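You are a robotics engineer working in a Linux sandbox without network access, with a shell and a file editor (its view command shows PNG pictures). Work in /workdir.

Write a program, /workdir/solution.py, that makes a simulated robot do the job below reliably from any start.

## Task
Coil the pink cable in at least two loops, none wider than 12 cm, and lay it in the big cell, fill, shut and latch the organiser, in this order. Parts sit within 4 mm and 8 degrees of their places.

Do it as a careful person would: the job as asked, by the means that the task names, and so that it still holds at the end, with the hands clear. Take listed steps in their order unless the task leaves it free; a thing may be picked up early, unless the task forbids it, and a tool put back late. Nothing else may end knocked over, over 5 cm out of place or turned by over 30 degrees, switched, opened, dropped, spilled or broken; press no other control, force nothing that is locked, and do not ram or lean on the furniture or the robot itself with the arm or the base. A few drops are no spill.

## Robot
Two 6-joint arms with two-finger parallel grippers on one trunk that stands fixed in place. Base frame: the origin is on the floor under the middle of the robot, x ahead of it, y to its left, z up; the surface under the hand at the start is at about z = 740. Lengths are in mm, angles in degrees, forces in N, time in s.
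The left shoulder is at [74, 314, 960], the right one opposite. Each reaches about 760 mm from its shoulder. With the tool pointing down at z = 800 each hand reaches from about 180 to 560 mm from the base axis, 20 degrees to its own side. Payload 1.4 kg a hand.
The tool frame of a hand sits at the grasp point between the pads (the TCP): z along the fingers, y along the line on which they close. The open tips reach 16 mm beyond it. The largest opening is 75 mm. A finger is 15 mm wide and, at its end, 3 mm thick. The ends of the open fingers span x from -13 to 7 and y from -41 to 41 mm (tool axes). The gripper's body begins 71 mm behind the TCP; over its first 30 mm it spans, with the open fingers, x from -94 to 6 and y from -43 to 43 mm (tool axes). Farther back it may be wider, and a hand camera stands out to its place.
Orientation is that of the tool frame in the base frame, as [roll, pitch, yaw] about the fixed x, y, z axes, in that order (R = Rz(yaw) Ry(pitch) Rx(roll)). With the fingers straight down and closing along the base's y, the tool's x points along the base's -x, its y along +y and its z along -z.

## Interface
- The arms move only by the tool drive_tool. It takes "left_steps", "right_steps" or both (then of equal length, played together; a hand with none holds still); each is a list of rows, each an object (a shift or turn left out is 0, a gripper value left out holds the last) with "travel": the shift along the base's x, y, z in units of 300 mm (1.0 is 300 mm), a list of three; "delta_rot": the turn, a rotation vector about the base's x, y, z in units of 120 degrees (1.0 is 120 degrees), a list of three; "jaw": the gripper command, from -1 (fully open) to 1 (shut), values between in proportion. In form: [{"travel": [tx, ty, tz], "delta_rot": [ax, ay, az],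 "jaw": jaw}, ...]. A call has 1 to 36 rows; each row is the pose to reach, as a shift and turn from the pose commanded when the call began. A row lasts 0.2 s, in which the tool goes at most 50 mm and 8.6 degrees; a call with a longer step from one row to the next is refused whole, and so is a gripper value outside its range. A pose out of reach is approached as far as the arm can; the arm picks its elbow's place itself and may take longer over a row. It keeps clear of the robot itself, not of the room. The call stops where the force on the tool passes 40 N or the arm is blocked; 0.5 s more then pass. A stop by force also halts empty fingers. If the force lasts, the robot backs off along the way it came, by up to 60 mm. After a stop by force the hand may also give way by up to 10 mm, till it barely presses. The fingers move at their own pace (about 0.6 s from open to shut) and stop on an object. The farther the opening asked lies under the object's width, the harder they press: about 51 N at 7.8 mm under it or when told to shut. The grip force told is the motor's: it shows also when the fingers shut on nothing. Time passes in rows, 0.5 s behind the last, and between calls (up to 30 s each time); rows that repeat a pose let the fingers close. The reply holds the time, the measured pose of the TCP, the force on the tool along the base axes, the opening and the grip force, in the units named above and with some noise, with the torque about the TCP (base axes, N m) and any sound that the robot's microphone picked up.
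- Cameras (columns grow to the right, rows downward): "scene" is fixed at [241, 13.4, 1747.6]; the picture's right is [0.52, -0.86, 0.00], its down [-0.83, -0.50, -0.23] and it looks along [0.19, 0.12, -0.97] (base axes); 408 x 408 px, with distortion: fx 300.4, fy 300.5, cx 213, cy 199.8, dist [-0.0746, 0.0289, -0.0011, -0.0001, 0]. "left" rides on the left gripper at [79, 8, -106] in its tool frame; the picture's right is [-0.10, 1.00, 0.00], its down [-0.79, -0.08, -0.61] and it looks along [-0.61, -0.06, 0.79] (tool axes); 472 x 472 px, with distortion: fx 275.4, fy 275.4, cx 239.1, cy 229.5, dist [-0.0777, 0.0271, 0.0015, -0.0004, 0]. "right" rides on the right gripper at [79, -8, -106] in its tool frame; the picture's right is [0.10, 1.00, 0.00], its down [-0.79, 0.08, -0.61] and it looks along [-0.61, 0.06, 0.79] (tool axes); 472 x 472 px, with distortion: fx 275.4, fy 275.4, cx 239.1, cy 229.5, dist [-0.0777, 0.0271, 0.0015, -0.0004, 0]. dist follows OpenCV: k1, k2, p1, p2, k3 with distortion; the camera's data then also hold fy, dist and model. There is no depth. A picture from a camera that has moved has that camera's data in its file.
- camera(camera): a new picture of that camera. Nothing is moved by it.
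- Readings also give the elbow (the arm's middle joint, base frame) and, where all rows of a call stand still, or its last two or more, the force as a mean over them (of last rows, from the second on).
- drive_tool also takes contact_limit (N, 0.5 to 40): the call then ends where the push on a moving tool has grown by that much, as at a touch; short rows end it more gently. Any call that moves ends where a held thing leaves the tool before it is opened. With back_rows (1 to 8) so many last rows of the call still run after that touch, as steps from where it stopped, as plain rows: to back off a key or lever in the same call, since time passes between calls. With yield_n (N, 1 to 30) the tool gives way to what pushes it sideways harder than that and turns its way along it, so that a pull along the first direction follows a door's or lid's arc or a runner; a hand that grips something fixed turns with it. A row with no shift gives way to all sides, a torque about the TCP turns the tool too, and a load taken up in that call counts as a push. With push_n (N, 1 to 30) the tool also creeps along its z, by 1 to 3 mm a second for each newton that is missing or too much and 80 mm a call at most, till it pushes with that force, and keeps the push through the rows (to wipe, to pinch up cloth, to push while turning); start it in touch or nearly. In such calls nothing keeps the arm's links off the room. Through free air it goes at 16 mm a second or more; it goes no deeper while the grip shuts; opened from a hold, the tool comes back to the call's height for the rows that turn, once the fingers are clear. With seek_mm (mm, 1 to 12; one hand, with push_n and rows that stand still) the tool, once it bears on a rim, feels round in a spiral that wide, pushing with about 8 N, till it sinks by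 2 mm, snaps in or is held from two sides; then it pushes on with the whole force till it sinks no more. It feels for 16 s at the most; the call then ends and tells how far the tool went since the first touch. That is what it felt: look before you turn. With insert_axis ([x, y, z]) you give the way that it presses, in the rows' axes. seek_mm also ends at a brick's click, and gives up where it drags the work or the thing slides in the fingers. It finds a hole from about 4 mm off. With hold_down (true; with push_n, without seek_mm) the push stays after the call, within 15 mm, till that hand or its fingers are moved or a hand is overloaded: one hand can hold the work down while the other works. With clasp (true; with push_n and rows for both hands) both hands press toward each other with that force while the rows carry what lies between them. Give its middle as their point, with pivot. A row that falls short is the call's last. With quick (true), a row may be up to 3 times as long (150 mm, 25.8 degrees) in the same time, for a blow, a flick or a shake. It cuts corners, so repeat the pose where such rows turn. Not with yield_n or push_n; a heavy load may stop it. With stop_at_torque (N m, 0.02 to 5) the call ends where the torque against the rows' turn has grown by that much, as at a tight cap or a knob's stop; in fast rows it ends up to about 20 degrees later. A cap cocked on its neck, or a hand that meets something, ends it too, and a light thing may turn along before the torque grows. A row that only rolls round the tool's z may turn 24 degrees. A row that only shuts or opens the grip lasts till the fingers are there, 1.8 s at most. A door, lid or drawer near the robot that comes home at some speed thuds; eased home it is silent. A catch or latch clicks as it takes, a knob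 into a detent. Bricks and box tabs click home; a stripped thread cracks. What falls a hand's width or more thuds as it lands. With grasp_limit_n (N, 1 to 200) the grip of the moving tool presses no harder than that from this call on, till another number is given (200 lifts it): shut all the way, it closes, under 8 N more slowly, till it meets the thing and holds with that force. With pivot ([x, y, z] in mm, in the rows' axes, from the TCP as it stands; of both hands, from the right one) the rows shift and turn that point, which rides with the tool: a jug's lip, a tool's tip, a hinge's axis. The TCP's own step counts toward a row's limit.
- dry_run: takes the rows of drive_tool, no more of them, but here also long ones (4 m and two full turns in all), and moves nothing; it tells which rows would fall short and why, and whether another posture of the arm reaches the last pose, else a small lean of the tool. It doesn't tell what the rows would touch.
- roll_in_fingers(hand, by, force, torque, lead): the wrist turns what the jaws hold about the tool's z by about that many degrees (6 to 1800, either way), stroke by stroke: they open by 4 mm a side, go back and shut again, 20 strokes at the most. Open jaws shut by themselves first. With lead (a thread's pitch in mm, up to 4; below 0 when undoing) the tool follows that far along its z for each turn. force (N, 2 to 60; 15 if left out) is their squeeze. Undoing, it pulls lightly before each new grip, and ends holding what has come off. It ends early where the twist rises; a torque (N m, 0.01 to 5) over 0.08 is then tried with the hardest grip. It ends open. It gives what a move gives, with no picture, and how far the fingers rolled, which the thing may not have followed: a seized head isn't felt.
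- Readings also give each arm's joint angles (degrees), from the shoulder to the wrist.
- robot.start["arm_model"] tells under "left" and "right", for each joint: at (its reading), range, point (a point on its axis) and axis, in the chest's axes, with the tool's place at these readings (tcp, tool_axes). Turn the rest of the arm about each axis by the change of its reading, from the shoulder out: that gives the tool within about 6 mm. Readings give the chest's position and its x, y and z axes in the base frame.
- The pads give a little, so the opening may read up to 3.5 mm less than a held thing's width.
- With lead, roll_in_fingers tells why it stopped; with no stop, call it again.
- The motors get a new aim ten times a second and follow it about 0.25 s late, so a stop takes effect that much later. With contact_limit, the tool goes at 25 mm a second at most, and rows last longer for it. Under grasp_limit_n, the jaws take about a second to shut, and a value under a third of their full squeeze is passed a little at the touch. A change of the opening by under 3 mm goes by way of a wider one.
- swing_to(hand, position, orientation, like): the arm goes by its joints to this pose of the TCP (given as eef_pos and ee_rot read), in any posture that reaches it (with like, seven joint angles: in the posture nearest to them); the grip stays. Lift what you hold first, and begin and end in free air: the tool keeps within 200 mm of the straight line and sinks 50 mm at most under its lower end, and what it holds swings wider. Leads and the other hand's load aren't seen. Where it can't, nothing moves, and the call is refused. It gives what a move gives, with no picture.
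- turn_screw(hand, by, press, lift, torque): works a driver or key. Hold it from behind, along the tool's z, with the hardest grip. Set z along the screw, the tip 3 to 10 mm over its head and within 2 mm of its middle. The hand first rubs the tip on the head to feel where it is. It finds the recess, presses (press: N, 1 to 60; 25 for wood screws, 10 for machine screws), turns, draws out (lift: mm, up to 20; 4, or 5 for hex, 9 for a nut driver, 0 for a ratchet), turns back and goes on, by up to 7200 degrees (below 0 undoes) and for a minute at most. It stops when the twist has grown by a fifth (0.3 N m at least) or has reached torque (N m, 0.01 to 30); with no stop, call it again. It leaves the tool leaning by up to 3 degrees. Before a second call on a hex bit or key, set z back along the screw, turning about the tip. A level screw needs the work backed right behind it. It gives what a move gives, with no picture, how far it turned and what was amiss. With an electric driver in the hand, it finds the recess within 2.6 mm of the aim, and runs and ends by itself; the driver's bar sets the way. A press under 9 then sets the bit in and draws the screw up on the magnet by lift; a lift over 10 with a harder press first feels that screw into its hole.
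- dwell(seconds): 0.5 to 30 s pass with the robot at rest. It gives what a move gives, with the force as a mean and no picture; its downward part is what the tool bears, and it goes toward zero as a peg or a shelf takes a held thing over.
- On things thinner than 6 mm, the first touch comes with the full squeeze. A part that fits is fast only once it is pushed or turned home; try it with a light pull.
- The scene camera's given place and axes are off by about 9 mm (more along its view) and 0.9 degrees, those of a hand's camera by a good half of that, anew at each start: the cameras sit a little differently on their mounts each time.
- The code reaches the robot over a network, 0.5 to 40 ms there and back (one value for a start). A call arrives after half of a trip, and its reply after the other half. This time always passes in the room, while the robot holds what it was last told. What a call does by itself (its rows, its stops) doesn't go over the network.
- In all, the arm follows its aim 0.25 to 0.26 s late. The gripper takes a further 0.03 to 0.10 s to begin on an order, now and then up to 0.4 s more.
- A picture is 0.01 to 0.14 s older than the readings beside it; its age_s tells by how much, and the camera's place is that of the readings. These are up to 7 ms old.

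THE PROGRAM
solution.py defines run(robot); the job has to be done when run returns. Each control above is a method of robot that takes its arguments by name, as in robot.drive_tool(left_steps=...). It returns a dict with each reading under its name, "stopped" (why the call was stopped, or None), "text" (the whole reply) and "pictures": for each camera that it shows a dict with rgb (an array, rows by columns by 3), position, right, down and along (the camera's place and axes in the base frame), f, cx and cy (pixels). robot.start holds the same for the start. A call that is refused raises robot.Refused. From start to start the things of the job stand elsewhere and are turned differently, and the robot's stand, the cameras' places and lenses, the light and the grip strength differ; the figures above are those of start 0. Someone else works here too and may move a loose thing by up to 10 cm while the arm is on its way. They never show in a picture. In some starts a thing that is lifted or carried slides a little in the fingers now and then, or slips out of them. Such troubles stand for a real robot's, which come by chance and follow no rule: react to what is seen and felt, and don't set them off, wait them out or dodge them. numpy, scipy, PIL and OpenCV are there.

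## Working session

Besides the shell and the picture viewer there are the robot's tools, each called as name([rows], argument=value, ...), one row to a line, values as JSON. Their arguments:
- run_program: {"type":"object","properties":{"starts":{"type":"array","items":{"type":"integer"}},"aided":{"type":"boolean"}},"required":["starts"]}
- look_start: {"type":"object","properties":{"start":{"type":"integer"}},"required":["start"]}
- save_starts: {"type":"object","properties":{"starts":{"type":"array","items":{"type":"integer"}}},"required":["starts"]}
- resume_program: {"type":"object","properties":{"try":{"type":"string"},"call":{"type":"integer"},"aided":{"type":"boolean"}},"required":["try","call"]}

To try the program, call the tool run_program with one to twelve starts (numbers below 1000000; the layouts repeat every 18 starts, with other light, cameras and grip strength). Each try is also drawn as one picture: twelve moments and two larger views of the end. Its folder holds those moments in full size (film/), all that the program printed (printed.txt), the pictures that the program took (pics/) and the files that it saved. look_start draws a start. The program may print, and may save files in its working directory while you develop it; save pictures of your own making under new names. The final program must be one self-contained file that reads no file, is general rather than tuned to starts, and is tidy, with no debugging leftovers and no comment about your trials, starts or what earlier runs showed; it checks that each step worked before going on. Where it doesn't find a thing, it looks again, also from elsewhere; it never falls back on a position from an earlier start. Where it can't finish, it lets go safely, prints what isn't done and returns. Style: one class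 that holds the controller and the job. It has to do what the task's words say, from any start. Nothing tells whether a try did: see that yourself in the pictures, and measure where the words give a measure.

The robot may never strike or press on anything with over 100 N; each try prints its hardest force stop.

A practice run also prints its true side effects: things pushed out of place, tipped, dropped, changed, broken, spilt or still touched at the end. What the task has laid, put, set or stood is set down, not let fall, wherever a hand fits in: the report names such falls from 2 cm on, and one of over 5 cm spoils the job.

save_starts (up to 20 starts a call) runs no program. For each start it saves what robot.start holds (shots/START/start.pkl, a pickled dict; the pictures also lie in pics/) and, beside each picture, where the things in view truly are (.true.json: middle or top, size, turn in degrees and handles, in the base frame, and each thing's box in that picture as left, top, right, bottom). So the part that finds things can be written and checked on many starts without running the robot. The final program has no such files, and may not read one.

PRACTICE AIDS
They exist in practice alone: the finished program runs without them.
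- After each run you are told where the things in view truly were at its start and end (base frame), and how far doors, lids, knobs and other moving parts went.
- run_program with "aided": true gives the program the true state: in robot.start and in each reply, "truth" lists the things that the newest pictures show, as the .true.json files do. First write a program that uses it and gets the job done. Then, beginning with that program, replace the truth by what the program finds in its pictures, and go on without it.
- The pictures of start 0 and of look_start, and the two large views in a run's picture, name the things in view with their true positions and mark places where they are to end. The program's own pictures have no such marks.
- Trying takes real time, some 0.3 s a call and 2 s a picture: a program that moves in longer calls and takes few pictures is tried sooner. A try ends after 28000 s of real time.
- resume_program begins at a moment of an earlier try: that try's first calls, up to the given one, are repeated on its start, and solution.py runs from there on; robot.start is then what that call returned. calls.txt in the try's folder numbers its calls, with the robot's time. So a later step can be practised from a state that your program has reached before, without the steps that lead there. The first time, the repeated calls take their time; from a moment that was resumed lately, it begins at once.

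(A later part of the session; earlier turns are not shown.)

```bash
cd /workdir && sed -n 1,520p dev/job.py
```

```text
"""Coil the pink cable, pack the cable organiser, shut it and latch it."""
from itertools import product

import cv2
import numpy as np
from scipy import ndimage as ndi
from scipy.spatial.transform import Rotation

HANDS = ('left', 'right')
SIDE = {'left': 1, 'right': -1}
OTHER = {'left': 'right', 'right': 'left'}
JOINTS = [0, 1, 3, 4, 5, 6]         # the joints that move, among the seven readings
TABLE = 740.0
RIM = 767.0                         # top of the organiser's walls
TIP = 16.0                          # the fingertips reach this far beyond the TCP
CAMERA = np.array([79.0, 0.0, -106.0])
HINGE = 66.0                        # behind the middle of the big cell
LID_OPEN = 188.4
PAD = np.array([0.0, 0.0, 13.0])    # where the fingertips pinch, in the tool frame
PLUG_PLACES = [(470, -300), (470, -150), (480, -430), (560, -250), (350, -250), (350, -420), (480, -20)]
CABLE = 885.0
ELBOW_BENT = 34.0                   # the least bend of the elbow that keeps the arm from being stretched
MAP_CENTRE, MAP_HALF = np.array([400.0, -180.0]), np.array([280, 460])
OUTLINE = np.array([[90, 7, -126], [90, -7, -126], [-88, 46, -72], [-88, -46, -72], [-3, 51, -56], [-3, -51, -56],
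                    [0, 22, 5], [0, -22, 5], [-57, 27, -173], [-57, -27, -173], [-100, 0, -165]], float)
BALLS = np.array([[-3, 0, 8, 12], [-12, 0, -15, 20], [-25, 0, -42, 30], [-15, 22, -86, 25], [-15, -22, -86, 25],
                  [-70, 22, -86, 25], [-70, -22, -86, 25], [-44, 0, -135, 42], [-44, 0, -190, 45], [-95, 0, -165, 35],
                  [-44, 0, -250, 45], [85, 0, -118, 28], [40, 0, -115, 20]], float)
LEANS = np.array([lean for lean in product(range(-48, 49, 8), repeat=2) if np.hypot(*lean) < 52])
MIDDLE = 415.0
WHITE_PLUG = np.array([-3.5, 11.3, 752.0])      # where the white cable is gripped, from its middle
HOLES = np.array([14.5, 11.5, 758.0])           # between the two holes in that plug's shell
LATCHES = {'left': 89.0, 'right': -23.0}        # how far left of the big cell each hand's latch sits
SMALL_CELL = np.array([100.5, -31.5, 0.0])      # the empty one, as (left, back) from the big cell
ANCHOR = [52.0, 34.0]
LOBES = {1: ((55, 25, 50, 28), 8, (45, -150), [(-10, -38, 282, 264), (95, -52, 236, 401), (17, -40, 189, 446), (-64, -47, 91, 456), (-84, -52, 117, 489), (-22, -26, 36, 490), (-14, -22, 9, 490)]),
         -1: ((8,), 24, (40, -160), [(10, -38, 282, 250), (-95, -52, 236, 390), (-17, -40, 189, 432), (64, -47, 91, 435), (84, -52, 117, 465), (22, -26, 36, 460), (16, -24, 14, 460)])}


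def turn(axis, degrees):
    """Rotation matrix about 'x', 'y', 'z' or a unit vector."""
    axis = np.eye(3)['xyz'.index(axis)] if isinstance(axis, str) else np.asarray(axis, float)
    x, y, z = axis
    cross = np.array([[0, -z, y], [z, 0, -x], [-y, x, 0]])
    angle = np.radians(degrees)
    return np.eye(3) + np.sin(angle) * cross + (1 - np.cos(angle)) * cross @ cross


def spin(vector):
    """Rotation matrix of a rotation vector in degrees."""
    return Rotation.from_rotvec(vector, degrees=True).as_matrix()


def twist(matrix):
    """Rotation vector, in degrees, of a rotation matrix."""
    return Rotation.from_matrix(matrix).as_rotvec(degrees=True)


def facing(yaw, lean=0.0, roll=0.0):
    """Tool axes with the fingers down, the camera behind them as seen along yaw, and the tips leaning ahead."""
    return turn('z', yaw) @ turn('y', -lean) @ turn('x', roll) @ np.diag([-1.0, 1.0, -1.0])


def heading(degrees):
    return np.array([np.cos(np.radians(degrees)), np.sin(np.radians(degrees))])


def bearing(vector):
    return np.degrees(np.arctan2(vector[1], vector[0]))


def wrap(degrees):
    return (degrees + 180.0) % 360.0 - 180.0


def lid_point(along, depth, angle=LID_OPEN):
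    """(back, height) of a point of the lid, `along` from the hinge and `depth` outside its rim."""
    c, s = heading(angle)
    return HINGE - along * c + depth * s, RIM + along * s + depth * c


def frame(right, left, near, far):
    """The four sides of a rectangle that runs from right to left, and between two (back, height) points."""
    near, far = np.array(near, float), np.array(far, float)
    trim = 4 * (far - near) / np.linalg.norm(far - near)
    return [((right + 4, *near), (left - 4, *near)), ((right + 4, *far), (left - 4, *far)),
            ((right, *(near + trim)), (right, *(far - trim))), ((left, *(near + trim)), (left, *(far - trim)))]


def lid_lines(angle):
    """Bright lines of the lid: its rim, and the ridge on its top."""
    return np.array(frame(-67, 133.2, lid_point(2.2, 0.9, angle), lid_point(127.4, 0.9, angle))
                    + frame(-54.9, 121.6, lid_point(12.5, 7, angle), lid_point(116.5, 7, angle)))


def organiser_lines():
    """Bright lines of the open organiser as (left, back, height) from the middle of the big cell."""
    lines = frame(-67, 133.5, (-63, RIM), (63, RIM))
    lines += [((66.9, -61, 766.2), (66.9, 61, 766.2)), ((69, 0, 766.2), (131.5, 0, 766.2))]
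    lines += frame(-54.9, 121.6, (-50.6, 741.2), (50.6, 741.2))
    return np.vstack([lines, lid_lines(LID_OPEN)])


def bundle_pattern():
    """Points on and round the strapped white cable, as (left, back, height) from its middle, and how bright each is."""
    left, back = np.mgrid[-32:33, -32:33].reshape(2, -1) * 1.0
    radius = np.hypot(left, back)
    shade, height = np.select([radius < 17, radius < 26.5], [0.15, 0.65], 0.3), np.where(radius < 28, 750.0, 747.0)
    for right_end, left_end, front, rear, top, bright in ((-4, 4, -26, -17, 752, 0.0), (-13, 7, 2, 18, 758.5, 1.0),
                                                          (8, 19, 4, 15, 758, 0.25), (-22, -13, 8, 11, 757, 0.9),
                                                          (-7, 8, -18, -8, 758, 1.0), (-13, -8, -17, -9, 757, 0.25),
                                                          (8, 18, -15, -12, 757, 0.9)):
        inside = (left >= right_end) & (left <= left_end) & (back >= front) & (back <= rear)
        shade[inside], height[inside] = bright, top
    return np.c_[left - 1, back + 1, height][radius < 32], shade[radius < 32]


BUNDLE, BUNDLE_SHADE = bundle_pattern()
LINES = organiser_lines()
RIM_LINES, BODY_LINES = 6, 10       # how many of the lines belong to the rim, and to the body


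class Job:
    """The controller of the two arms and the job that they do."""

    class Failed(Exception):
        """A step could not be finished."""

    def __init__(self, robot):
        self.robot = robot
        self.reply = robot.start
        chest = np.array(robot.start['chest position'], float)
        self.arm = {}
        for hand in HANDS:
            model = robot.start['arm_model'][hand]
            axes = np.array(model['axis'], float)[JOINTS]
            self.arm[hand] = dict(
                at=np.array(model['at'], float)[JOINTS], range=np.array(model['range'], float)[JOINTS],
                points=np.array(model['point'], float)[JOINTS] + chest,
                axes=axes / np.linalg.norm(axes, axis=1)[:, None], tcp=np.array(model['tcp'], float) + chest,
                tool=Rotation.from_matrix(np.array(model['tool_axes'], float).T).as_matrix())
        self.error = {hand: np.zeros(12) for hand in HANDS}     # joint offsets; camera shift and turn on its mount
        self.command, self.target, self.aims = {}, {}, {}       # where each hand was sent: as read, truly, as joints
        for hand in HANDS:
            self.resume(hand)
        self.level = {hand: 0.0 for hand in HANDS}              # how much higher than reckoned the tips touch
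        self.clicks = 0                                         # how many moves were heard to make a click
        self.lift = 0.0                                         # how much higher than it is the organiser last looked
        self.box = None                                         # x, y of the big cell and the heading of its back

    # ---------------------------------------------------------------- kinematics

    def chain(self, hand, angles):
        """Tool pose at these joint angles, with a point on each joint's axis and that axis."""
        arm = self.arm[hand]
        rot, shift, points, axes = np.eye(3), np.zeros(3), [], []
        for point, axis, change in zip(arm['points'], arm['axes'], angles - arm['at']):
            points.append(rot @ point + shift)
            axes.append(rot @ axis)
            step = turn(axis, change)
            shift = rot @ (point - step @ point) + shift
            rot = rot @ step
        return rot @ arm['tcp'] + shift, rot @ arm['tool'], np.array(points), np.array(axes)

    def solve(self, hand, pos, rot, margin=2.0, seed=None, loose=False):
        """Joint readings that truly put the tool at this pose, or None; if loose, as near to the pose as they get."""
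        arm, offset, lever = self.arm[hand], self.error[hand][:6], 60 if loose else 150
        low, high = np.maximum(arm['range'][:, 0] + margin, [-180, -180, ELBOW_BENT, -180, 0, -180]), arm['range'][:, 1] - margin
        if seed is None:
            base = bearing(pos[:2] - arm['points'][0, :2]) * arm['axes'][0, 2]
            wrist = wrap(bearing(-rot[:2, 0]) - base * arm['axes'][0, 2]) * np.sign(arm['axes'][5, 2])
            seed = [base, 25, 95, 55, 90, wrist]
        angles = np.clip(seed, low, high)
        for _ in range(30):
            p, r, points, axes = self.chain(hand, angles + offset)
            miss = np.r_[pos - p, np.radians(twist(rot @ r.T)) * lever]
            size = np.linalg.norm(miss)
            if size < 0.1:
                return angles
            jac = np.vstack([np.cross(axes, p - points).T, axes.T * lever])
            pull = jac.T @ miss
            jac[:, (angles <= low) & (pull < 0) | (angles >= high) & (pull > 0)] = 0
            step = np.linalg.solve(jac.T @ jac + (400 if loose else 25) * np.eye(6), jac.T @ miss * min(1, 100 / size))
            angles = np.clip(angles + np.degrees(step), low, high)
        return angles if loose else None

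    def reachable(self, hand, pos, rot, margin=4.0):
        """Whether the arm reaches this pose with the hand clear of the robot's platform and of the other hand."""
        if self.platform_gap(pos, rot) < -8 or self.hand_gap(pos, rot, *self.pose(OTHER[hand])) < 10:
            return False
        angles = self.solve(hand, np.asarray(pos, float), rot, margin)
        if angles is None:
            return False
        read = self.chain(hand, angles)[:2]
        return self.platform_gap(*read) > 4 and self.hand_gap(*read, *self.reading(OTHER[hand])) > 18

    @staticmethod
    def platform_gap(pos, rot):
        points = pos + OUTLINE @ rot.T
        return np.hypot(np.maximum(points[:, 0] - 143, 0), np.maximum(np.abs(points[:, 2] - 827) - 25, 0)).min() - 34

    @staticmethod
    def hand_gap(pos, rot, other_pos, other_rot):
        ours, theirs = pos + BALLS[:, :3] @ rot.T, other_pos + BALLS[:, :3] @ other_rot.T
        return (np.linalg.norm(ours[:, None] - theirs, axis=2) - BALLS[:, 3:] - BALLS[:, 3]).min()

    def angles(self, hand):
        return np.array(self.reply[hand + '_joint angles'], float)[JOINTS]

    def reading(self, hand):
        return (np.array(self.reply[hand + '_eef_pos'], float),
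                Rotation.from_euler('xyz', self.reply[hand + '_ee_rot'], degrees=True).as_matrix())

    def corrected(self, hand, angles, pos, rot):
        """Where something on the hand truly is that is read at this pose."""
        p0, r0, _, _ = self.chain(hand, angles)
        p1, r1, _, _ = self.chain(hand, angles + self.error[hand][:6])
        fix = r1 @ r0.T
        return p1 + fix @ (pos - p0), fix @ rot

    def pose(self, hand):
        return self.corrected(hand, self.angles(hand), *self.reading(hand))

    def opening(self, hand):
        return self.reply[hand + '_grip_width']

    # ---------------------------------------------------------------- motion

    def swivel(self, hand, angles):
        """How far the first and the last joint together turn a hand about the vertical."""
        signs = np.sign(self.arm[hand]['axes'][:, 2])
        return angles[0] * signs[0] + angles[5] * signs[5]

    def path(self, hand, start, pos, rot, step, angle):
        """Joint readings along the way to a true pose: on a straight line if the arm allows, else by the joints."""
        end = self.solve(hand, pos, rot, 1.5)
        if end is None:
            end = self.solve(hand, pos, rot, 1.5, start, loose=True)
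        (p0, r0, _, _), (p1, r1, _, _) = (self.chain(hand, angles + self.error[hand][:6]) for angles in (start, end))
        total = r1 @ r0.T
        yaw = bearing([total[0, 0] + total[1, 1], total[1, 0] - total[0, 1]])
        wanted = self.swivel(hand, end) - self.swivel(hand, start)
        yaw = wanted + wrap(yaw - wanted)       # the way round that the wrist's range allows
        tilt = twist(turn('z', -yaw) @ total)
        swing = np.hypot(abs(yaw) + abs(tilt[2]), np.linalg.norm(tilt[:2]))
        shares = np.linspace(0, 1, int(max(np.linalg.norm(p1 - p0) / step, swing / angle)) + 2)[1:]
        plain = start + shares[:, None] * (end - start)
        straight = [self.solve(hand, p0 + (p1 - p0) * share, turn('z', yaw * share) @ spin(tilt * share) @ r0, 1.0, seed)
                    for share, seed in zip(shares, plain)]
        return list(plain) if any(angles is None for angles in straight) else straight

    def drive(self, hand, *goals, step=45.0, angle=8.0, jaw=None, hold=0, **options):
        """Take a hand through true poses (position, axes), then hold for some rows; False if it stops or falls short."""
        way, poses = [self.aims[hand]], [self.command[hand]]
        for pos, rot in goals:
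            way += self.path(hand, way[-1], np.array(pos, float), rot, step, angle)
        for angles in way[1:]:
            (p0, r0), (p1, r1, _, _) = poses[-1], self.chain(hand, angles)
            p1[0] += max(0.0, 4 - self.platform_gap(p1, r1))
            swing = twist(r1 @ r0.T)
            count = int(max(np.linalg.norm(p1 - p0) / 49.5, np.linalg.norm(swing) / 8.5)) + 1
            poses += [(p0 + (p1 - p0) * share, spin(swing * share) @ r0) for share in np.arange(1, count + 1) / count]
        self.aims[hand], self.target[hand] = way[-1], self.chain(hand, way[-1] + self.error[hand][:6])[:2]
        poses = poses[1:] + poses[-1:] * hold
        grip = {} if jaw is None else {'jaw': float(np.clip(1 - jaw / 37.5, -1, 1))}
        for part in np.array_split(np.arange(len(poses)), (len(poses) + 21) // 22):
            p0, r0 = self.command[hand]
            rows = [dict(travel=list((poses[k][0] - p0) / 300), delta_rot=list(twist(poses[k][1] @ r0.T) / 120), **grip)
                    for k in part]
            self.reply = self.robot.drive_tool(**{hand + '_steps': rows}, **options)
            self.command[hand] = poses[part[-1]]
            self.clicks += 'click' in self.reply['text']
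            behind = np.linalg.norm(self.reading(hand)[0] - self.command[hand][0])
            if self.reply['stopped'] or 'out of reach' in self.reply['text'] or behind > 45:
< truncated 70 characters >for l in self.reply['text'].split('\n') if 'row' in l])
                self.resume(hand)
                return False
        return True

    def resume(self, hand):
        """Take the place where a hand stands as the one that it was sent to."""
        self.command[hand], self.target[hand], self.aims[hand] = self.reading(hand), self.pose(hand), self.angles(hand)

    def move(self, hand, pos=None, rot=None, **options):
        pos = self.target[hand][0] if pos is None else pos
        rot = self.target[hand][1] if rot is None else rot
        return self.drive(hand, (pos, rot), **options)

    def grip(self, hand, width, hold=0, **options):
        """Open to this width; 0 shuts the fingers with their full squeeze."""
        return self.move(hand, jaw=width, hold=hold, **options)

    def park(self, hand):
        """Take a hand up and out to its own side."""
        pos, home = self.pose(hand)[0], np.array([280, 440 * SIDE[hand], 950])
        if pos[2] < 880:
            self.rise(hand, 890)
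        if np.linalg.norm(self.target[hand][0] - home) > 1:
            self.move(hand, home, facing(10 * SIDE[hand]))

    def rise(self, hand, height):
        """Go straight up to this height."""
        return self.move(hand, np.r_[self.target[hand][0][:2], height])

    def tip(self, hand):
        pos, rot = self.pose(hand)
        return pos + rot @ PAD

    def resting(self, hand, point, rot, width, surface):
        """Place of the TCP with the pads round a point and the lowest corner of the fingers on a surface."""
        low = TIP * -rot[2, 2] + 6 * abs(rot[2, 0]) + width / 2 * abs(rot[2, 1])
        return np.r_[np.asarray(point)[:2] - (rot @ PAD)[:2], surface + low + self.level[hand]]

    def lower(self, hand, pos):
        """Go down to a place, or onto what is just above it; gives how far above it that is, and the joints' give."""
        self.move(hand, pos + [0, 0, 9], step=20)
        lag = np.clip(self.pose(hand)[0] - self.target[hand][0], -8, 8)
        for deeper in (4, 8, 12):
            self.move(hand, pos - lag - [0, 0, deeper], step=5, hold=1)
            above = self.pose(hand)[0][2] - pos[2]
            if above + deeper > 2.0:
                break
        self.note('pinch', hand, np.round(pos), 'lag', lag, 'err', self.pose(hand)[0] - pos, deeper, self.reply[hand + '_ft_force'])
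        return above, lag

    def pinch(self, hand, point, rot, width, surface=TABLE, learn=True, gently=False):
        """Set the open fingertips lightly on the surface round a point and shut them; gives the opening."""
        pos = self.resting(hand, point, rot, width, surface)
        self.move(hand, pos + [0, 0, 45], rot, jaw=width)
        above, lag = self.lower(hand, pos)
        self.level[hand] += np.clip(above, -4, 1) * learn
        if gently:
            self.move(hand, pos - lag + [0, 0, min(above, 1) - 2], jaw=0, hold=5, grasp_limit_n=5)
        self.move(hand, pos - lag + [0, 0, min(above, 1) - 2], jaw=0, hold=3, grasp_limit_n=200)
        return self.opening(hand)

    def note(self, *words):
        print(round(self.reply['t'], 1), *words, file=open('log.txt', 'a'))

    # ---------------------------------------------------------------- pictures

    def picture(self, hand):
        """A picture of a hand's camera with the joint readings that go with it."""
        self.reply = {**self.reply, **self.robot.camera(camera=hand)}
        shot = self.reply['pictures'][hand]
        rgb = np.asarray(shot['rgb'], np.float32)
        return dict(hand=hand, rgb=rgb, angles=self.angles(hand), tool=self.reading(hand),
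                    focal=np.array([shot['f'], shot['fy']]), middle=np.array([shot['cx'], shot['cy']]),
                    dist=np.array(shot['dist'], float), pos=np.array(shot['position'], float),
                    rot=np.array([shot['right'], shot['down'], shot['along']], float).T,
                    pink=3 * (rgb @ np.float32([1, -1.5, 0.5])) / (rgb.sum(2) + 30),
                    bright=np.log(cv2.GaussianBlur(0.6 * rgb[..., 2] + 0.4 * rgb[..., 1], (0, 0), 0.7) + 25))

    def camera(self, view):
        """True place and axes of the camera that took a view."""
        hand, error = view['hand'], self.error[view['hand']]
        pos, rot = self.corrected(hand, view['angles'], view['pos'], view['rot'])
        tool = self.chain(hand, view['angles'] + error[:6])[1]
        return pos + tool @ error[6:9], spin(tool @ error[9:]) @ rot

    def project(self, view, points, camera=None):
        """Pixels of points in the base frame; those out of sight land outside the picture."""
        pos, rot = camera or self.camera(view)
        local = (np.asarray(points, float) - pos) @ rot
        x, y = (local[..., k] / np.maximum(local[..., 2], 1e-3) for k in (0, 1))
        r2 = np.minimum(x * x + y * y, 3.0)
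        k1, k2, p1, p2, k3 = view['dist']
        radial = 1 + r2 * (k1 + r2 * (k2 + r2 * k3))
        bent = np.stack([x * radial + 2 * p1 * x * y + p2 * (r2 + 2 * x * x),
                         y * radial + 2 * p2 * x * y + p1 * (r2 + 2 * y * y)], -1)
        return np.where((r2 < 3.0)[..., None], bent * view['focal'] + view['middle'], -99.0)

    def overhead(self, view, layer, centre, half, height, yaw=0.0, cell=1.0, fill=0.0):
        """A layer of a view on a level plane: rows run along yaw, columns to the left of it."""
        rows, cols = (np.arange(-(n // cell), n // cell + 1) * cell for n in np.broadcast_to(half, 2))
        flat = centre[:2] + rows[:, None, None] * heading(yaw) + cols[None, :, None] * heading(yaw + 90)
        pixels = self.project(view, np.dstack([flat, height(flat) if callable(height) else np.full(flat.shape[:2], height)])).astype(np.float32)
        return cv2.remap(layer, pixels[..., 0], pixels[..., 1], cv2.INTER_LINEAR, borderValue=fill)

    def aim(self, hand, point, yaw=0.0, lean=0.0, roll=0.0, height=920.0, tilt=np.eye(3)):
        """A reachable pose, leaning more if need be, whose camera has the point in the clear part of its picture."""
        for extra in (0, 10, 20, 30, 40):
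            rot = tilt @ facing(yaw, lean + extra, roll)
            eye, ray = rot @ CAMERA, rot @ np.array([-0.28, 0.0, 0.96])
            pos = np.r_[point[:2] - eye[:2] + ray[:2] * (height + eye[2] - TABLE) / ray[2], height]
            if (pos + rot @ [-130, 0, -130])[0] < 570 and self.reachable(hand, pos, rot):
                return pos, rot
        return None

    def look(self, hand, point, **how):
        """A picture of a place on the table, or None if the hand cannot take it that way."""
        goal = self.aim(hand, np.asarray(point, float), **how)
        if goal is None or not self.move(hand, *goal, jaw=75, hold=1):
            return None
        return self.picture(hand)

    def radial(self, hand, point):
        """Heading from the arm's first axis to a point."""
        return bearing(np.asarray(point)[:2] - self.arm[hand]['points'][0, :2])

    # ---------------------------------------------------------------- the organiser and the calibration

    def placed(self, points, box=None):
        """Base-frame place of (left, back, height) points of the organiser."""
        box = self.box if box is None else box
        points = np.asarray(points, float)
        flat = box[:2] + points[..., :1] * heading(box[2] + 90) + points[..., 1:2] * heading(box[2])
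        return np.concatenate([flat, points[..., 2:] + sum(box[3:])], -1)

    def spot_box(self, view, centre=(330, 20), radius=190, yaws=np.arange(-50, 51, 2.0), lifts=(0,)):
        """Score and pose (x, y, heading, seeming lift) of the best match of the organiser's rim in a view."""
        centre, best, half = np.array(centre, float), (0.0, None), radius + 150
        for yaw, lift in product(yaws, lifts):
            top = self.overhead(view, view['bright'], centre, half, RIM + lift, yaw, 2.0, np.nan)
            ridges = []
            for axis in (0, 1):
                ridge = np.nan_to_num(top - np.maximum(np.roll(top, 2, axis), np.roll(top, -2, axis)))
                ridge = ndi.uniform_filter1d(np.clip(ridge, -0.03, 0.08), 7, 1 - axis)
                ridges.append(ndi.maximum_filter1d(ridge, 3, axis).clip(0))
            score = 0
            for (a, b), weight in zip(LINES[:RIM_LINES, :, 1::-1], (1, 1, 1, 1, 2, 2)):
                axis, length = int(a[0] != b[0]), int(np.linalg.norm(b - a) / 2)
                line = ndi.uniform_filter1d(ridges[axis], length, 1 - axis) * length * weight
                score = score + np.roll(line, -np.round((a + b) / 4).astype(int), (0, 1))
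            score = score[75:-75, 75:-75]
            if score.max() > best[0]:
                back, left = (np.array(np.unravel_index(score.argmax(), score.shape)) - radius // 2) * 2.0
                best = score.max(), np.r_[centre + back * heading(yaw) + left * heading(yaw + 90), yaw, lift]
        return best

    def edges(self, view, box, lines, reach):
        """Points on the organiser's lines, each with the nearest bright ridge in the view and the normal there."""
        counts = (np.linalg.norm(lines[:, 1] - lines[:, 0], axis=1) / 4).astype(int)
        points = np.vstack([np.linspace(a, b, n) for (a, b), n in zip(lines, counts)])
        ahead = points + np.repeat((lines[:, 1] - lines[:, 0]) / counts[:, None], counts, 0)
        pixels = self.project(view, self.placed(points, box))
        along = self.project(view, self.placed(ahead, box)) - pixels
        along /= np.linalg.norm(along, axis=1)[:, None] + 1e-9
        normal = np.c_[-along[:, 1], along[:, 0]]
        offsets = np.arange(-reach - 3, reach + 3.1, 0.5)
        across = pixels[:, None] + offsets[:, None] * normal[:, None]
        profile = np.mean([ndi.map_coordinates(view['bright'], (across + k * along[:, None]).T[::-1], order=1,
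                                               cval=np.nan).T for k in (-2, 0, 2)], 0)
        flanks = profile[:, :-12], profile[:, 12:]
        ridge = np.nan_to_num(profile[:, 6:-6] - 0.6 * np.maximum(*flanks) - 0.4 * np.minimum(*flanks))
        offsets = offsets[6:-6]
        peak = (ridge * np.exp(-0.5 * (offsets / reach) ** 2)).argmax(1)
        inner = np.clip(peak, 1, len(offsets) - 2)
        before, top, after = (ridge[np.arange(len(ridge)), inner + k] for k in (-1, 0, 1))
        offset = offsets[inner] + np.clip(0.25 * (before - after) / np.minimum(before - 2 * top + after, -1e-6), -.5, .5)
        good = (top > 0.04) & (peak == inner)
        return points[good], (pixels + offset[:, None] * normal)[good], normal[good]

    def edge_terms(self, view, box, found):
        """Distances of found edges from the model's, and their slopes for the arm's errors and the box's pose."""
        points, pixels, normal = found
        hand, (pos, rot) = view['hand'], self.camera(view)
        world = self.placed(points, box)
        now = self.project(view, world, (pos, rot))
        slope = np.stack([((self.project(view, world + 0.1 * e, (pos, rot)) - now) * normal).sum(1) / 0.1
                          for e in np.eye(3)], 1)
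        _, tool, pivots, axes = self.chain(hand, view['angles'] + self.error[hand][:6])

        def about(pivot, axis):
            return np.radians((np.cross(axis, world - pivot) * slope).sum(1))
        arm = np.c_[np.transpose([-about(p, a) for p, a in zip(pivots, axes)]), -slope @ tool,
                    np.transpose([-about(pos, a) for a in tool.T])]
        return ((pixels - now) * normal).sum(1), arm, np.c_[slope[:, :2], about(np.r_[box[:2], 0], [0, 0, 1]), slope[:, 2]]

    def fingertips(self, views):
        """Pixels of the two open fingertips, which stand dark in all the views of one hand."""
        grey = np.percentile([view['rgb'].mean(2) / np.median(view['rgb'][:200]) for view in views], 75, 0)
        found = []
        for x, y in np.round(self.tip_pixels(views[0])).astype(int):
            patch = ndi.gaussian_filter(grey[y - 40:y + 60, x - 45:x + 45], 0.7)
            level = 0.55 * np.percentile(patch[-25:], 25) + 0.45 * np.percentile(patch[:25], 15)
            labels = ndi.label(ndi.binary_opening(patch < level, np.ones((2, 2))))[0]
            rows, cols = np.nonzero(labels == np.bincount(labels[-1], minlength=2)[1:].argmax() + 1)
            found.append([cols[rows < rows.min() + 3].mean() + x - 45, rows.min() + y - 40.5])
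        return np.array(found)

    def tip_pixels(self, view):
        """Where the open fingertips should show in a view."""
        pos, rot = self.corrected(view['hand'], view['angles'], *view['tool'])
        return self.project(view, pos + np.array([[6, -39, 15.5], [6, 39, 15.5]]) @ rot.T)

    def tip_terms(self, view, found):
        """Distances of the found fingertips from the model's, and their slopes for the camera's mount."""
        error, now, slopes = self.error[view['hand']], self.tip_pixels(view), []
        for k in range(6, 12):
            error[k] += 0.01
            slopes.append((self.tip_pixels(view) - now).ravel() / 0.01)
            error[k] -= 0.01
        return (found - now).ravel(), np.transpose(slopes)

    def calibrate(self, views):
        """Fit both arms' joint offsets and camera mounts, and the organiser's pose, to its lines in the views."""
        self.box = np.median([view['box'][:3] for view in views], 0)
        prior = np.r_[np.tile([2.0] * 5 + [3.0] + [3.5] * 3 + [0.5] * 3, 2), 100, 100, 100] ** -2.0
        own = [[view for view in views if view['hand'] == hand] for hand in HANDS]
        tips = [self.fingertips(some) for some in own]
        for first, (count, reach) in enumerate(((RIM_LINES, 6), (RIM_LINES, 8), (RIM_LINES, 5), (None, 5), (None, 3.5),
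                                                (None, 2.5), (None, 2.5))):
            found = [self.edges(view, self.box if first else view['box'], LINES[:count], reach) for view in views]
            for scale in (4, 1, 0.4) if first else (100, 10, 3, 1):
                normal = np.diag(prior)
                pull = -prior * np.r_[self.error['left'], self.error['right'], 0, 0, 0]
                for view, edges in zip(views, found):
                    miss, arm, box = self.edge_terms(view, self.box, edges)
                    jac = np.zeros((len(miss), 27))
                    jac[:, 12 * HANDS.index(view['hand']):][:, :12], jac[:, 24:] = arm, box[:, :3]
                    weighted = jac.T * 0.25 / (1 + (miss / (scale * reach / 2)) ** 2)
                    normal, pull = normal + weighted @ jac, pull + weighted @ miss
                    view['fit'] = int((np.abs(miss) < 1).sum())
                for k, (some, seen) in enumerate(zip(own, tips)):
                    (miss, jac), mount = self.tip_terms(some[0], seen), slice(12 * k + 6, 12 * k + 12)
                    if abs(miss[1] - miss[3]) < 5 and abs(miss[0] - miss[2]) < 18:
                        normal[mount, mount] += 10 * jac.T @ jac
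                        pull[mount] += 10 * jac.T @ miss
                step = np.linalg.solve(normal, pull)
```

```bash
cd /workdir && sed -n 520,960p dev/job.py
```

```text
                step = np.linalg.solve(normal, pull)
                self.error = {hand: self.error[hand] + step[12 * k:12 * k + 12] for k, hand in enumerate(HANDS)}
                self.box = self.box + step[24:]

    def register(self, views, box):
        """Match the organiser in each view and calibrate; again from the result while some views do not fit."""
        for attempt in range(3):
            for view in views:
                view['score'], view['box'] = self.spot_box(view, box[:2], 60, box[2] + np.arange(-14, 15, 2.0),
                                                           np.arange(-32, 33, 8.0))
            good = [view for view in views if view['score'] > 14]
            if any(sum(view['hand'] == hand for view in good) < 3 for hand in HANDS):
                raise self.Failed('the organiser was not found')
            self.calibrate(good)
            box = self.box
            if min(view['fit'] for view in good) > 200:
                break

    def relocate(self, view, radius=100, swing=24):
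        """Take the organiser's pose anew from one view; False if that does not show it."""
        score, box = self.spot_box(view, self.box[:2], radius, self.box[2] + np.arange(-swing, swing + 1, 2.0))
        if score < 10:
            return self.note('no box', score) or False
        for count, reach in ((RIM_LINES, 6), (BODY_LINES, 4), (BODY_LINES, 2.5), (BODY_LINES, 2.5)):
            found = self.edges(view, box, LINES[:count], reach)
            for scale in (4, 1, 0.4):
                miss, _, jac = self.edge_terms(view, box, found)
                weighted = jac.T / (1 + (miss / (scale * reach / 2)) ** 2)
                box = box + np.linalg.solve(weighted @ jac + 0.2 * np.eye(4), weighted @ miss - [0, 0, 0, 0.2 * box[3]])
        self.note('relocate', round(score), np.sum(np.abs(miss) < 1), box[:3] - self.box, round(box[3], 1))
        if np.sum(np.abs(miss) < 1) < 50:
            return False
        self.box, self.lift = box[:3], box[3]
        return True

    def survey(self):
        """Find the organiser and calibrate both arms on it."""
        for hand in sorted(HANDS, key=lambda h: -SIDE[h] * self.pose(h)[0][1]):
            self.park(hand)
        views, box = [], None
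        for hand in HANDS:
            side = SIDE[hand]
            for point in ((340, 70), (340, -60), (340, 200), (450, 50)) if box is None else ():
                view = self.look(hand, point, lean=10, height=960)
                score, found = self.spot_box(view) if view else (0, None)
                if score > 20:
                    box = found
                    break
            if box is None:
                self.park(hand)
                continue
            middle = self.placed([30, 25, TABLE], box)
            for swing, lean, roll, height in ((70, 0, 0, 930), (45, 20, 0, 940), (20, 0, 18, 890), (0, 0, 0, 870),
                                              (-10, 25, 0, 900), (-45, 0, -12, 910), (-70, 0, 0, 930)):
                view = self.look(hand, middle, yaw=self.radial(hand, middle) + side * swing, lean=lean,
                                 roll=side * roll, height=height)
                if view:
                    views.append(view)
            self.park(hand)
        self.register(views, box)
        self.target = {hand: self.chain(hand, self.aims[hand] + self.error[hand][:6])[:2] for hand in HANDS}
        self.note('box', self.box, [(round(view['score']), view.get('fit')) for view in views], *self.error.values())
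        return views

    # ---------------------------------------------------------------- the pink cable

    def pink_map(self, view, centre, half, height=TABLE + 3):
        """How pink the table is round a place, one cell a millimetre; not a number where the view misses it."""
        return self.overhead(view, view['pink'], np.asarray(centre, float), half, height, fill=np.nan)

    def plugs(self, view, centre, half):
        """The pink plugs in a view, widest first, as (middle of the body, heading that it points to, width)."""
        top = self.pink_map(view, centre, half, TABLE + 5)
        mask = np.nan_to_num(top) > max(0.3, 0.55 * np.percentile(top[top > 0.3], 90) if np.any(top > 0.3) else 1)
        depth = ndi.distance_transform_edt(mask)
        labels, count = ndi.label(ndi.gaussian_filter(depth, 1.0) > 3.7)
        cells, found = np.argwhere(mask), []
        for label in range(1, count + 1):
            core = np.argwhere(labels == label)
            middle = np.average(core, 0, depth[labels == label] ** 2)
            offsets = cells - middle
            reach = np.linalg.norm(offsets, axis=1)
            rays = middle + np.arange(9, 23)[:, None, None] * heading(np.arange(0, 360, 6.0)).T
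            filled = ndi.uniform_filter1d(ndi.map_coordinates(mask * 1.0, rays.T, order=1).mean(1), 3, mode='wrap')
            course = 6.0 * np.argmax(filled - 0.6 * np.roll(filled, 30))
            neck = offsets[(reach > 15) & (reach < 21) & (offsets @ heading(course) > 0.87 * reach)]
            width = 2 * depth[labels == label].max() - 1
            unseen = np.isnan(top[tuple(slice(max(int(c) - 18, 0), int(c) + 19) for c in middle)]).any()
            if len(neck) > 3 and not unseen and 8.5 < width < 24:
                found.append((np.asarray(centre)[:2] + middle - half, bearing(-neck.mean(0)), width))
        return sorted(found, key=lambda plug: -plug[2])

    def find_plug(self, hand, places, wanted):
        """Look at one place after another till a plug is seen that passes a test."""
        for place in places:
            view = self.look(hand, place, yaw=0.6 * self.radial(hand, place), lean=10, height=950)
            for plug in self.plugs(view, place, 220) if view else ():
                if wanted(plug):
                    return plug
        return None

    def cable_map(self, views):
        """Pink map of the right half of the table from several views, and the plugs that they show."""
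        top, plugs = 0.0, []
        for place, view in views:
            top = np.fmax(top, self.pink_map(view, MAP_CENTRE, MAP_HALF, self.draped))
            plugs += [plug + (np.linalg.norm(plug[0] - place),) for plug in self.plugs(view, place, 200)]
        kept = []
        for plug in sorted(plugs, key=lambda plug: plug[3]):
            if all(np.linalg.norm(plug[0] - other[0]) > 18 for other in kept):
                kept.append(plug[:3])
        return top, sorted(kept, key=lambda plug: -plug[2])

    @staticmethod
    def trace(top, cell, course, length):
        """Cells, 4 mm apart, of the pinkest smooth line that leaves a cell of a map, and how pink each is."""
        score = ndi.gaussian_filter(np.clip(np.nan_to_num(top), 0, 0.7), 1.0)
        swings = np.arange(-21, 22, 3.5)
        cells, courses, totals, steps = np.array([cell], float), np.array([course], float), np.zeros(1), []
        for _ in range(int(length / 4)):
            courses = (courses[:, None] + swings).ravel()
            cells = np.repeat(cells, len(swings), 0) + 4 * heading(courses).T
            pink = ndi.map_coordinates(score, cells.T, order=1)
            totals = (totals[:, None] - 0.0005 * swings ** 2).ravel() + pink
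            order = np.argsort(-totals)
            bins = np.round(np.c_[cells / 3, courses / 12][order]).astype(int) @ [1 << 24, 1 << 12, 1]
            keep = order[np.sort(np.unique(bins, return_index=True)[1])[:300]]
            cells, courses, totals = cells[keep], courses[keep], totals[keep]
            steps.append((cells, pink[keep], keep // len(swings)))
        best, line = 0, []
        for cells, pink, parents in steps[::-1]:
            line.append([*cells[best], pink[best]])
            best = parents[best]
        return np.array(line)[::-1, :2], np.array(line)[::-1, 2]

    def cable(self):
        """The cable as it lies, as points 4 mm apart that run anticlockwise from plug to plug, or None."""
        near, far = max(self.box[0] - 50, 250), min(self.box[0] + 160, 540)
        views, origin = [], MAP_CENTRE - MAP_HALF
        for places in ([(near, -30), (far, -60), (far, -290), (near, -270)], [(near, -470), (far, -470)]):
            for x, y in places:
                place = np.array([x, self.box[1] + y])
                view = self.look('right', place, yaw=0.6 * self.radial('right', place), lean=5, height=950)
                views += [(place, view)] if view else []
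            top, plugs = self.cable_map(views)
            for point, pointing, width in plugs:
                cells, pink = self.trace(top, point - 12 * heading(pointing) - origin, pointing + 180, CABLE)
                line = cells + origin
                lost = np.sum((pink < 0.25) & (line[:, 0] > 205))
                ends = [other for other in plugs if other[0] is not point and np.linalg.norm(other[0] - line[-1]) < 45]
                self.note('cable', np.round(point), round(pointing), round(width), lost, len(ends))
                if lost < 12 and (ends or len(views) > 4):
                    line = line[::1 if cv2.contourArea(np.float32(line), True) > 0 else -1]
                    self.plot(top, line - origin)
                    return line
        self.plot(top, np.zeros((0, 2)))
        return None

    def local(self, points):
        """How far places lie behind and to the left of the middle of the big cell."""
        return tuple((np.asarray(points)[..., :2] - self.box[:2]) @ heading(self.box[2] + k) for k in (0, 90))

    def off_box(self, points):
        """How far places lie outside the open organiser, seen from above."""
        back, left = self.local(points)
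        return np.hypot(np.maximum(np.abs(back - 68) - 138, 0), np.maximum(np.abs(left - 33.5) - 102, 0))

    def in_cell(self, points):
        """How far places lie inside the walls of the big cell."""
        back, left = self.local(points)
        return np.minimum(61 - np.abs(back), 65 - np.abs(left))

    def draped(self, points):
        """The likely height of cable that lies over these places."""
        return np.interp(self.off_box(points), (10, 110), (RIM + 3, TABLE + 3))

    def relief(self, points):
        """Height of the table and the open organiser under these places, its walls taken thick."""
        back, left = self.local(points)
        lid = RIM - 0.146 * (back - HINGE)
        return np.select([self.in_cell(points) > 4, (np.abs(back) < 70) & (np.abs(left - 33.5) < 107),
                          (np.abs(back - 130) < 55) & (np.abs(left - 33.5) < 94), self.off_box(points) < 6],
                         [TABLE + 2, RIM, lid - 6, lid], TABLE)

    def clears_box(self, pos, rot, width):
        """Whether the fingers, open this wide, keep off the organiser."""
        edge = np.vstack([np.linspace([x0, side * (width / 2 + 3), TIP], [x1, side * (width / 2 + 14), -71], 12)
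                          for x0, x1 in ((-9, -94), (7, 7)) for side in (-1, 1)])
        points = pos + edge @ rot.T
        return np.all(points[:, 2] > np.where(self.relief(points) > TABLE + 2, self.relief(points) - 3, 0))

    def strand_grip(self, hand, line, indices, leans, flips=(0,), asides=(0, -15, 15)):
        """The first of these points of the cable that a hand can pinch cleanly, with its heading, the yaw and the lean."""
        for k in indices:
            others = np.delete(line, slice(max(k - 9, 0), k + 10), 0)
            if np.linalg.norm(others - line[k], axis=1).min() < 22 or self.relief(line[k]) == RIM:
                continue
            surface = RIM - 8 if self.in_cell(line[k]) > 0 else self.relief(line[k])
            course = bearing(line[k - 3] - line[k + 3])
            for aside, lean, flip in product(asides, leans, flips):
                rot = facing(course + flip + aside, lean)
                pos = self.resting(hand, line[k], rot, 28, surface)
                if self.clears_box(pos, rot, 28) and all(self.reachable(hand, pos + shift, rot, 6) for shift in ([-8, 0, -8], [0, 0, 50])):
                    return k, course, course + flip + aside, lean
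        return None

    def locate_strand(self, point, course):
        """Place in space of the strand near a point, from a view on either side of it, or None."""
        for hand, aside, side in product(HANDS, (0, 35, -35), (0, 12, -12)):
            hows = [dict(yaw=self.radial(hand, point) + aside, height=885, tilt=turn(np.r_[heading(course), 0], side + tilt))
                    for tilt in (-15, 15)]
            if all(self.aim(hand, point, **how) for how in hows):
                break
        views = [self.look(hand, point, **how) for how in hows]
        if hand == 'right':
            self.park(hand)
        if None in views:
            return None
        best = (0.0, None)
        for height, swing in product(np.arange(TABLE + 3, 815, 2.5), np.arange(-20, 21, 4.0)):
            first, second = (self.overhead(view, view['pink'], point, (14, 22), height, course + swing).clip(0, 0.8)
                             for view in views)
            match = ndi.uniform_filter1d(np.minimum(first, second).mean(0), 3) - 0.003 * np.abs(np.arange(-22, 23))
            if match.max() > best[0]:
                best = match.max(), np.r_[point + (match.argmax() - 22) * heading(course + swing + 90), height]
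        self.note('strand', hand, point, round(course), round(best[0], 2), best[1])
        return best[1] if best[0] > 0.3 else None

    def pinch_strand(self, hand, point, course, yaw, lean):
        """Pinch the bare cable, on the table or where it spans the organiser; False if it is not found there."""
        rot = facing(yaw, lean)
        point = np.r_[point, TABLE + 2] if self.off_box(point) > 110 else self.locate_strand(point, course)
        if point is None:
            return False
        floor = float(self.relief(point))
        pos = self.resting(hand, point, rot, 28, max(point[2] - 8, floor))
        if not self.approach(hand, pos, rot, jaw=28):
            return False
        if point[2] < floor + 9:
            self.pinch(hand, point, rot, 28, floor)
            return True
        self.move(hand, pos + [0, 0, 25], rot, step=25)
        lag = np.clip(self.pose(hand)[0] - self.target[hand][0], -8, 8)
        self.move(hand, pos - lag, step=15, hold=1)
        return self.move(hand, jaw=0, hold=3)

    def approach(self, hand, pos, rot, **options):
        """Go to a place above a pose, clear of all that lies on the table."""
        for up in (100, 80, 65, 50):
            if self.reachable(hand, pos + [0, 0, up], rot, 1):
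                break
        return self.move(hand, pos + [0, 0, up], rot, **options)

    def bow(self, along):
        """Place and heading on the curve that the cable should lie in, this far from the cell toward the wide plug."""
        steps = np.linspace(0, along, 40)
        courses = np.clip(45 - np.degrees(steps / 105), -90, 100)
        return self.box[:2] + heading(courses).mean(1) * along, courses[-1]

    def take_middle(self):
        """Draw the cable across the big cell and get its middle into the left fingers; gives their lean."""
        wanted = int(MIDDLE / 4)
        near = sorted(range(wanted - 70, wanted + 45), key=lambda k: abs(k - wanted))
        missed = False
        for attempt in range(8):
            line = self.cable()
            if line is None:
                continue
            self.park('right')
            grip = final = self.strand_grip('left', line, [k for k in near[:9] if self.off_box(line[k]) < 60], (-12,))
            grip = grip or self.strand_grip('left', line, near, (0, -12, 12, 24), (0, 180))
            self.note('left grip', grip and (4 * (grip[0] - wanted), line[grip[0]] - self.box[:2], np.round(grip[1:])))
            if grip is None or missed:
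                pointing, missed = bearing(line[0] - line[2]), False
                self.fetch((line[0] + 12 * heading(pointing), pointing, 16))
                continue
            k, course, yaw, lean = grip
            missed = not self.pinch_strand('left', line[k], course, yaw, lean)
            if not missed:
                if final:
                    return lean
                spot, new = self.bow(4 * (wanted - k))
                turned = self.radial('left', line[k]) + wrap(yaw - self.radial('left', line[k]))
                self.sweep('left', [(*line[k], 810, turned), (*(spot + 25 * heading(new + 45)), 830, turned + wrap(new - course)),
                                    (*spot, RIM + 14, turned + wrap(new - course))], lean)
                self.let_go('left')
            self.park('left')
        return None

    def fetch(self, plug):
        """Draw the cable toward the organiser by its wide plug, and lay that down again on the right."""
        grip = self.grip_plug(plug, 0)
        if grip:
            yaw, lean, _ = grip
            cell, spot = self.box[:2], self.parking()
            self.sweep('right', [(*self.tip('right')[:2], 830, yaw), (*(cell + [20, -60]), 930, 50), (*(cell + [50, 150]), 980, 60),
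                                 (*(cell + [120, 100]), 930, 10), (spot[0] + 15, cell[1] - 20, 870, -60),
                                 (*spot, 790, -90), (*spot, TABLE + 7, -90)], lean)
            self.let_go('right')

    def parking(self):
        """Where the wide plug lies out of the way."""
        return np.array([min(self.box[0] + 180, 525), self.box[1] - 200])

    def sweep(self, hand, waypoints, pitch=0.0, wish=(0.0, 0.0), **options):
        """Carry the fingertips through (x, y, z, yaw), leaning as needed and turning as far as the wrist goes."""
        waypoints = np.array(waypoints, float)
        dense = [waypoints[0]]
        for a, b in zip(waypoints, waypoints[1:]):
            count = int(max(np.linalg.norm((b - a)[:3]) / 80, abs(b[3] - a[3]) / 24)) + 1
            dense += list(np.linspace(a, b, count + 1)[1:])
        goals, lean, leans = [], np.array(wish, float), []
        for *point, yaw in dense[::-1]:
            radial = self.radial(hand, point)
            for room, choices in ((132, 5), (126, 5), (120, 5), (114, 30), (108, 90), (96, 130)):
                turned = np.clip(yaw, radial - room, radial + room)
                found = self.posture(hand, np.array(point), turned, pitch, 0.7 * lean + 0.3 * np.array(wish), choices)
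                if found:
                    *goal, lean = found
                    goals.append(goal)
                    leans.append((round(turned), *lean))
                    break
            else:
                leans.append((round(yaw), 'none'))
        self.note('sweep', [l for l in leans[::-1] if l[1] == 'none' or np.hypot(*l[1:]) > 42], leans[-1], leans[0])
        self.yaw = leans[0][0]
        return bool(goals) and self.drive(hand, *goals[::-1], **options)

    def posture(self, hand, point, yaw, pitch, wish, choices=60):
        """The pose with the fingertips at a point whose lean is nearest to a wished one, with that lean."""
        for lean in LEANS[np.argsort(np.linalg.norm(LEANS - wish, axis=1))][:choices]:
            rot = spin([-lean[1], lean[0], 0]) @ facing(yaw, pitch)
            if self.reachable(hand, point - rot @ PAD, rot):
                return point - rot @ PAD, rot, lean
        return None

    def settle(self, hand):
        """Make up for the joints' give, so that the hand truly stands where it was sent."""
        pos, rot = self.target[hand]
        self.move(hand, pos + np.clip(pos - self.pose(hand)[0], -12, 12), step=20)

    def anchor(self, pitch, yaw, radius=None, height=None, roll=42.0):
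        radius, height = radius or ANCHOR[0], height or ANCHOR[1]
        """Hold the middle of the cable over the side of the big cell, with the left hand leaning out of the way."""
        options = product((0, 6, 12, 20, 30), (0, 8, 16), (0, -8, -16, 8, -26))
        for back, less, more in sorted(options, key=lambda option: 1.5 * option[0] + option[1] + abs(option[2]) / 2):
            course = yaw - back * np.sign(yaw - 10)
            rot = turn(np.r_[heading(course), 0], less - roll) @ facing(course, pitch + more)
            pos = np.r_[self.box[:2] + radius * heading(course + 90), TABLE + height] - rot @ PAD
            if self.reachable('left', pos - [8, 0, 0], rot):
                (back or less or more) and self.note('anchor', course, roll - less, more, pitch)
                self.move('left', pos, rot, step=25)
                return self.settle('left')
        raise self.Failed('the left hand cannot hold the cable over the big cell')

    def plug_stance(self, point, pointing, sense):
        """Yaw and lean of the right hand on a plug: turned as far against the sense as it goes, else along the plug."""
        radial = self.radial('right', point)
        first = radial - sense * 150 + sense * ((sense * (pointing - radial) + 150) % 180) if sense else pointing
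        options = product((0, 180) if sense else (0,), (0, 7, 14, 20), (0, 12, -12, 24, -24, 36, 46))
        for flip, aside, lean in sorted(options, key=lambda option: option[0] + 2 * option[1] + abs(option[2])):
            yaw = first + sense * flip - aside * np.sign(first - radial)
            rot = facing(yaw, lean)
            pos = self.resting('right', point, rot, 36, TABLE)
            front = (pos + np.array([[-130, 0, -130], CAMERA]) @ rot.T)[:, 0].max()
            if front < max(570, point[0] + 45) and self.clears_box(pos, rot, 36) and all(
                    self.reachable('right', pos + [0, 0, up], rot) for up in (-8, 50)):
                return yaw, lean, first + sense * flip
        return None

    def grip_plug(self, plug, sense):
        """Grip a plug with the right hand, after a closer look; gives the hand's yaw and lean and the plug's heading."""
        point, _, width = plug
        view = self.look('right', point, yaw=0.6 * self.radial('right', point), height=880)
        if view: self.show(view, np.array(point), 120)
        near = [seen for seen in (self.plugs(view, point, 110) if view else []) if abs(seen[2] - width) < 3.5]
        point, pointing, _ = min(near or [plug], key=lambda seen: np.linalg.norm(seen[0] - point))
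        stance = self.plug_stance(point, pointing, sense)
        if stance is None:
            return self.note('no stance', point, pointing)
        yaw, lean, along = stance
        self.approach('right', self.resting('right', point, facing(yaw, lean), 36, TABLE), facing(yaw, lean))
        held = 8 < self.pinch('right', point, facing(yaw, lean), 36) < 18
        self.note('grip', np.round(point - self.box[:2]), round(pointing), 'yaw', round(yaw), lean, self.opening('right'))
        if not held:
            self.grip('right', 36)
            self.rise('right', 850)
            return None
        return yaw, lean, pointing + yaw - along

    def let_go(self, hand):
        self.grip(hand, self.opening(hand) + 12, hold=1)
        pos, rot = self.target[hand]
        self.move(hand, pos - 70 * rot[:, 2] if rot[2, 2] < -0.8 else pos + [0, 0, 70], step=25)

    def park_plug(self, places):
        """Lay the wide plug out of the way of the small one."""
        for attempt in range(3):
            plug = self.find_plug('right', places, lambda plug: plug[2] > 14)
            grip = plug and self.grip_plug(plug, 0)
            if grip:
                spot = self.parking()
                self.sweep('right', [(*self.tip('right')[:2], 800, grip[0]), (*spot, 800, -85), (*spot, TABLE + 7, -85)], grip[1])
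                return self.let_go('right')

    def lobe(self, sense, pointing, pitch):
        """Turn one plug round, stroke by stroke, and lay its half of the cable in the big cell as a loop."""
        before, during, spot, path = LOBES[sense]
        places = [self.box[:2] + p for p in ([100, -250], [0, -330], [150, -130], [150, -400])]
        course, path = during + 90 + 90 * sense, np.array(path, float)
        path[:, :2] = path[:, :2] @ turn('z', during)[:2, :2].T
        self.anchor(pitch, *before)
        for stroke in range(5):
            plug = self.find_plug('right', places, lambda plug: (plug[2] > 14) == (sense < 0))
            grip = plug and self.grip_plug(plug, sense)
            if not grip:
                continue
            yaw, lean, seen = grip
            pointing += wrap(seen - pointing + sense * 60) - sense * 60
            start = (*self.tip('right')[:2], 800, yaw)
            can = sense * (pointing + self.radial('right', self.box) + sense * 114 - yaw - course)
            self.note('stroke', sense, 'pointing', round(pointing), 'can', round(can))
            if can > 400:
                way = [(*(self.box[:2] + w[:2]), TABLE + w[2], yaw + sense * max(0, sense * (course - pointing) + w[3]))
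                       for w in path]
                self.sweep('right', [start, way[0]], lean, (0, -15))
                self.anchor(pitch, during)
                self.sweep('right', way, lean, (0, -15))
                self.anchor(pitch, during, 46, 22)
                self.note('laid', round(sense * (pointing + self.yaw - yaw - course)))
                self.let_go('right')
                return True
            at = np.array([max(self.box[0] + spot[0], 310), self.box[1] + spot[1]])
            while self.off_box(at) < 60:
                at[1] -= 5
            goal = self.radial('right', at) + sense * 114
            self.sweep('right', [start, (*(at + [10, -30]), 830, (yaw + goal) / 2), (*at, 800, goal), (*at, TABLE + 6, goal)], lean)
            pointing += self.yaw - yaw
            self.note('turned to', round(pointing), at - self.box[:2])
            self.let_go('right')
            places = [at, at + [60, -100], at + [-50, -100]] + places
```

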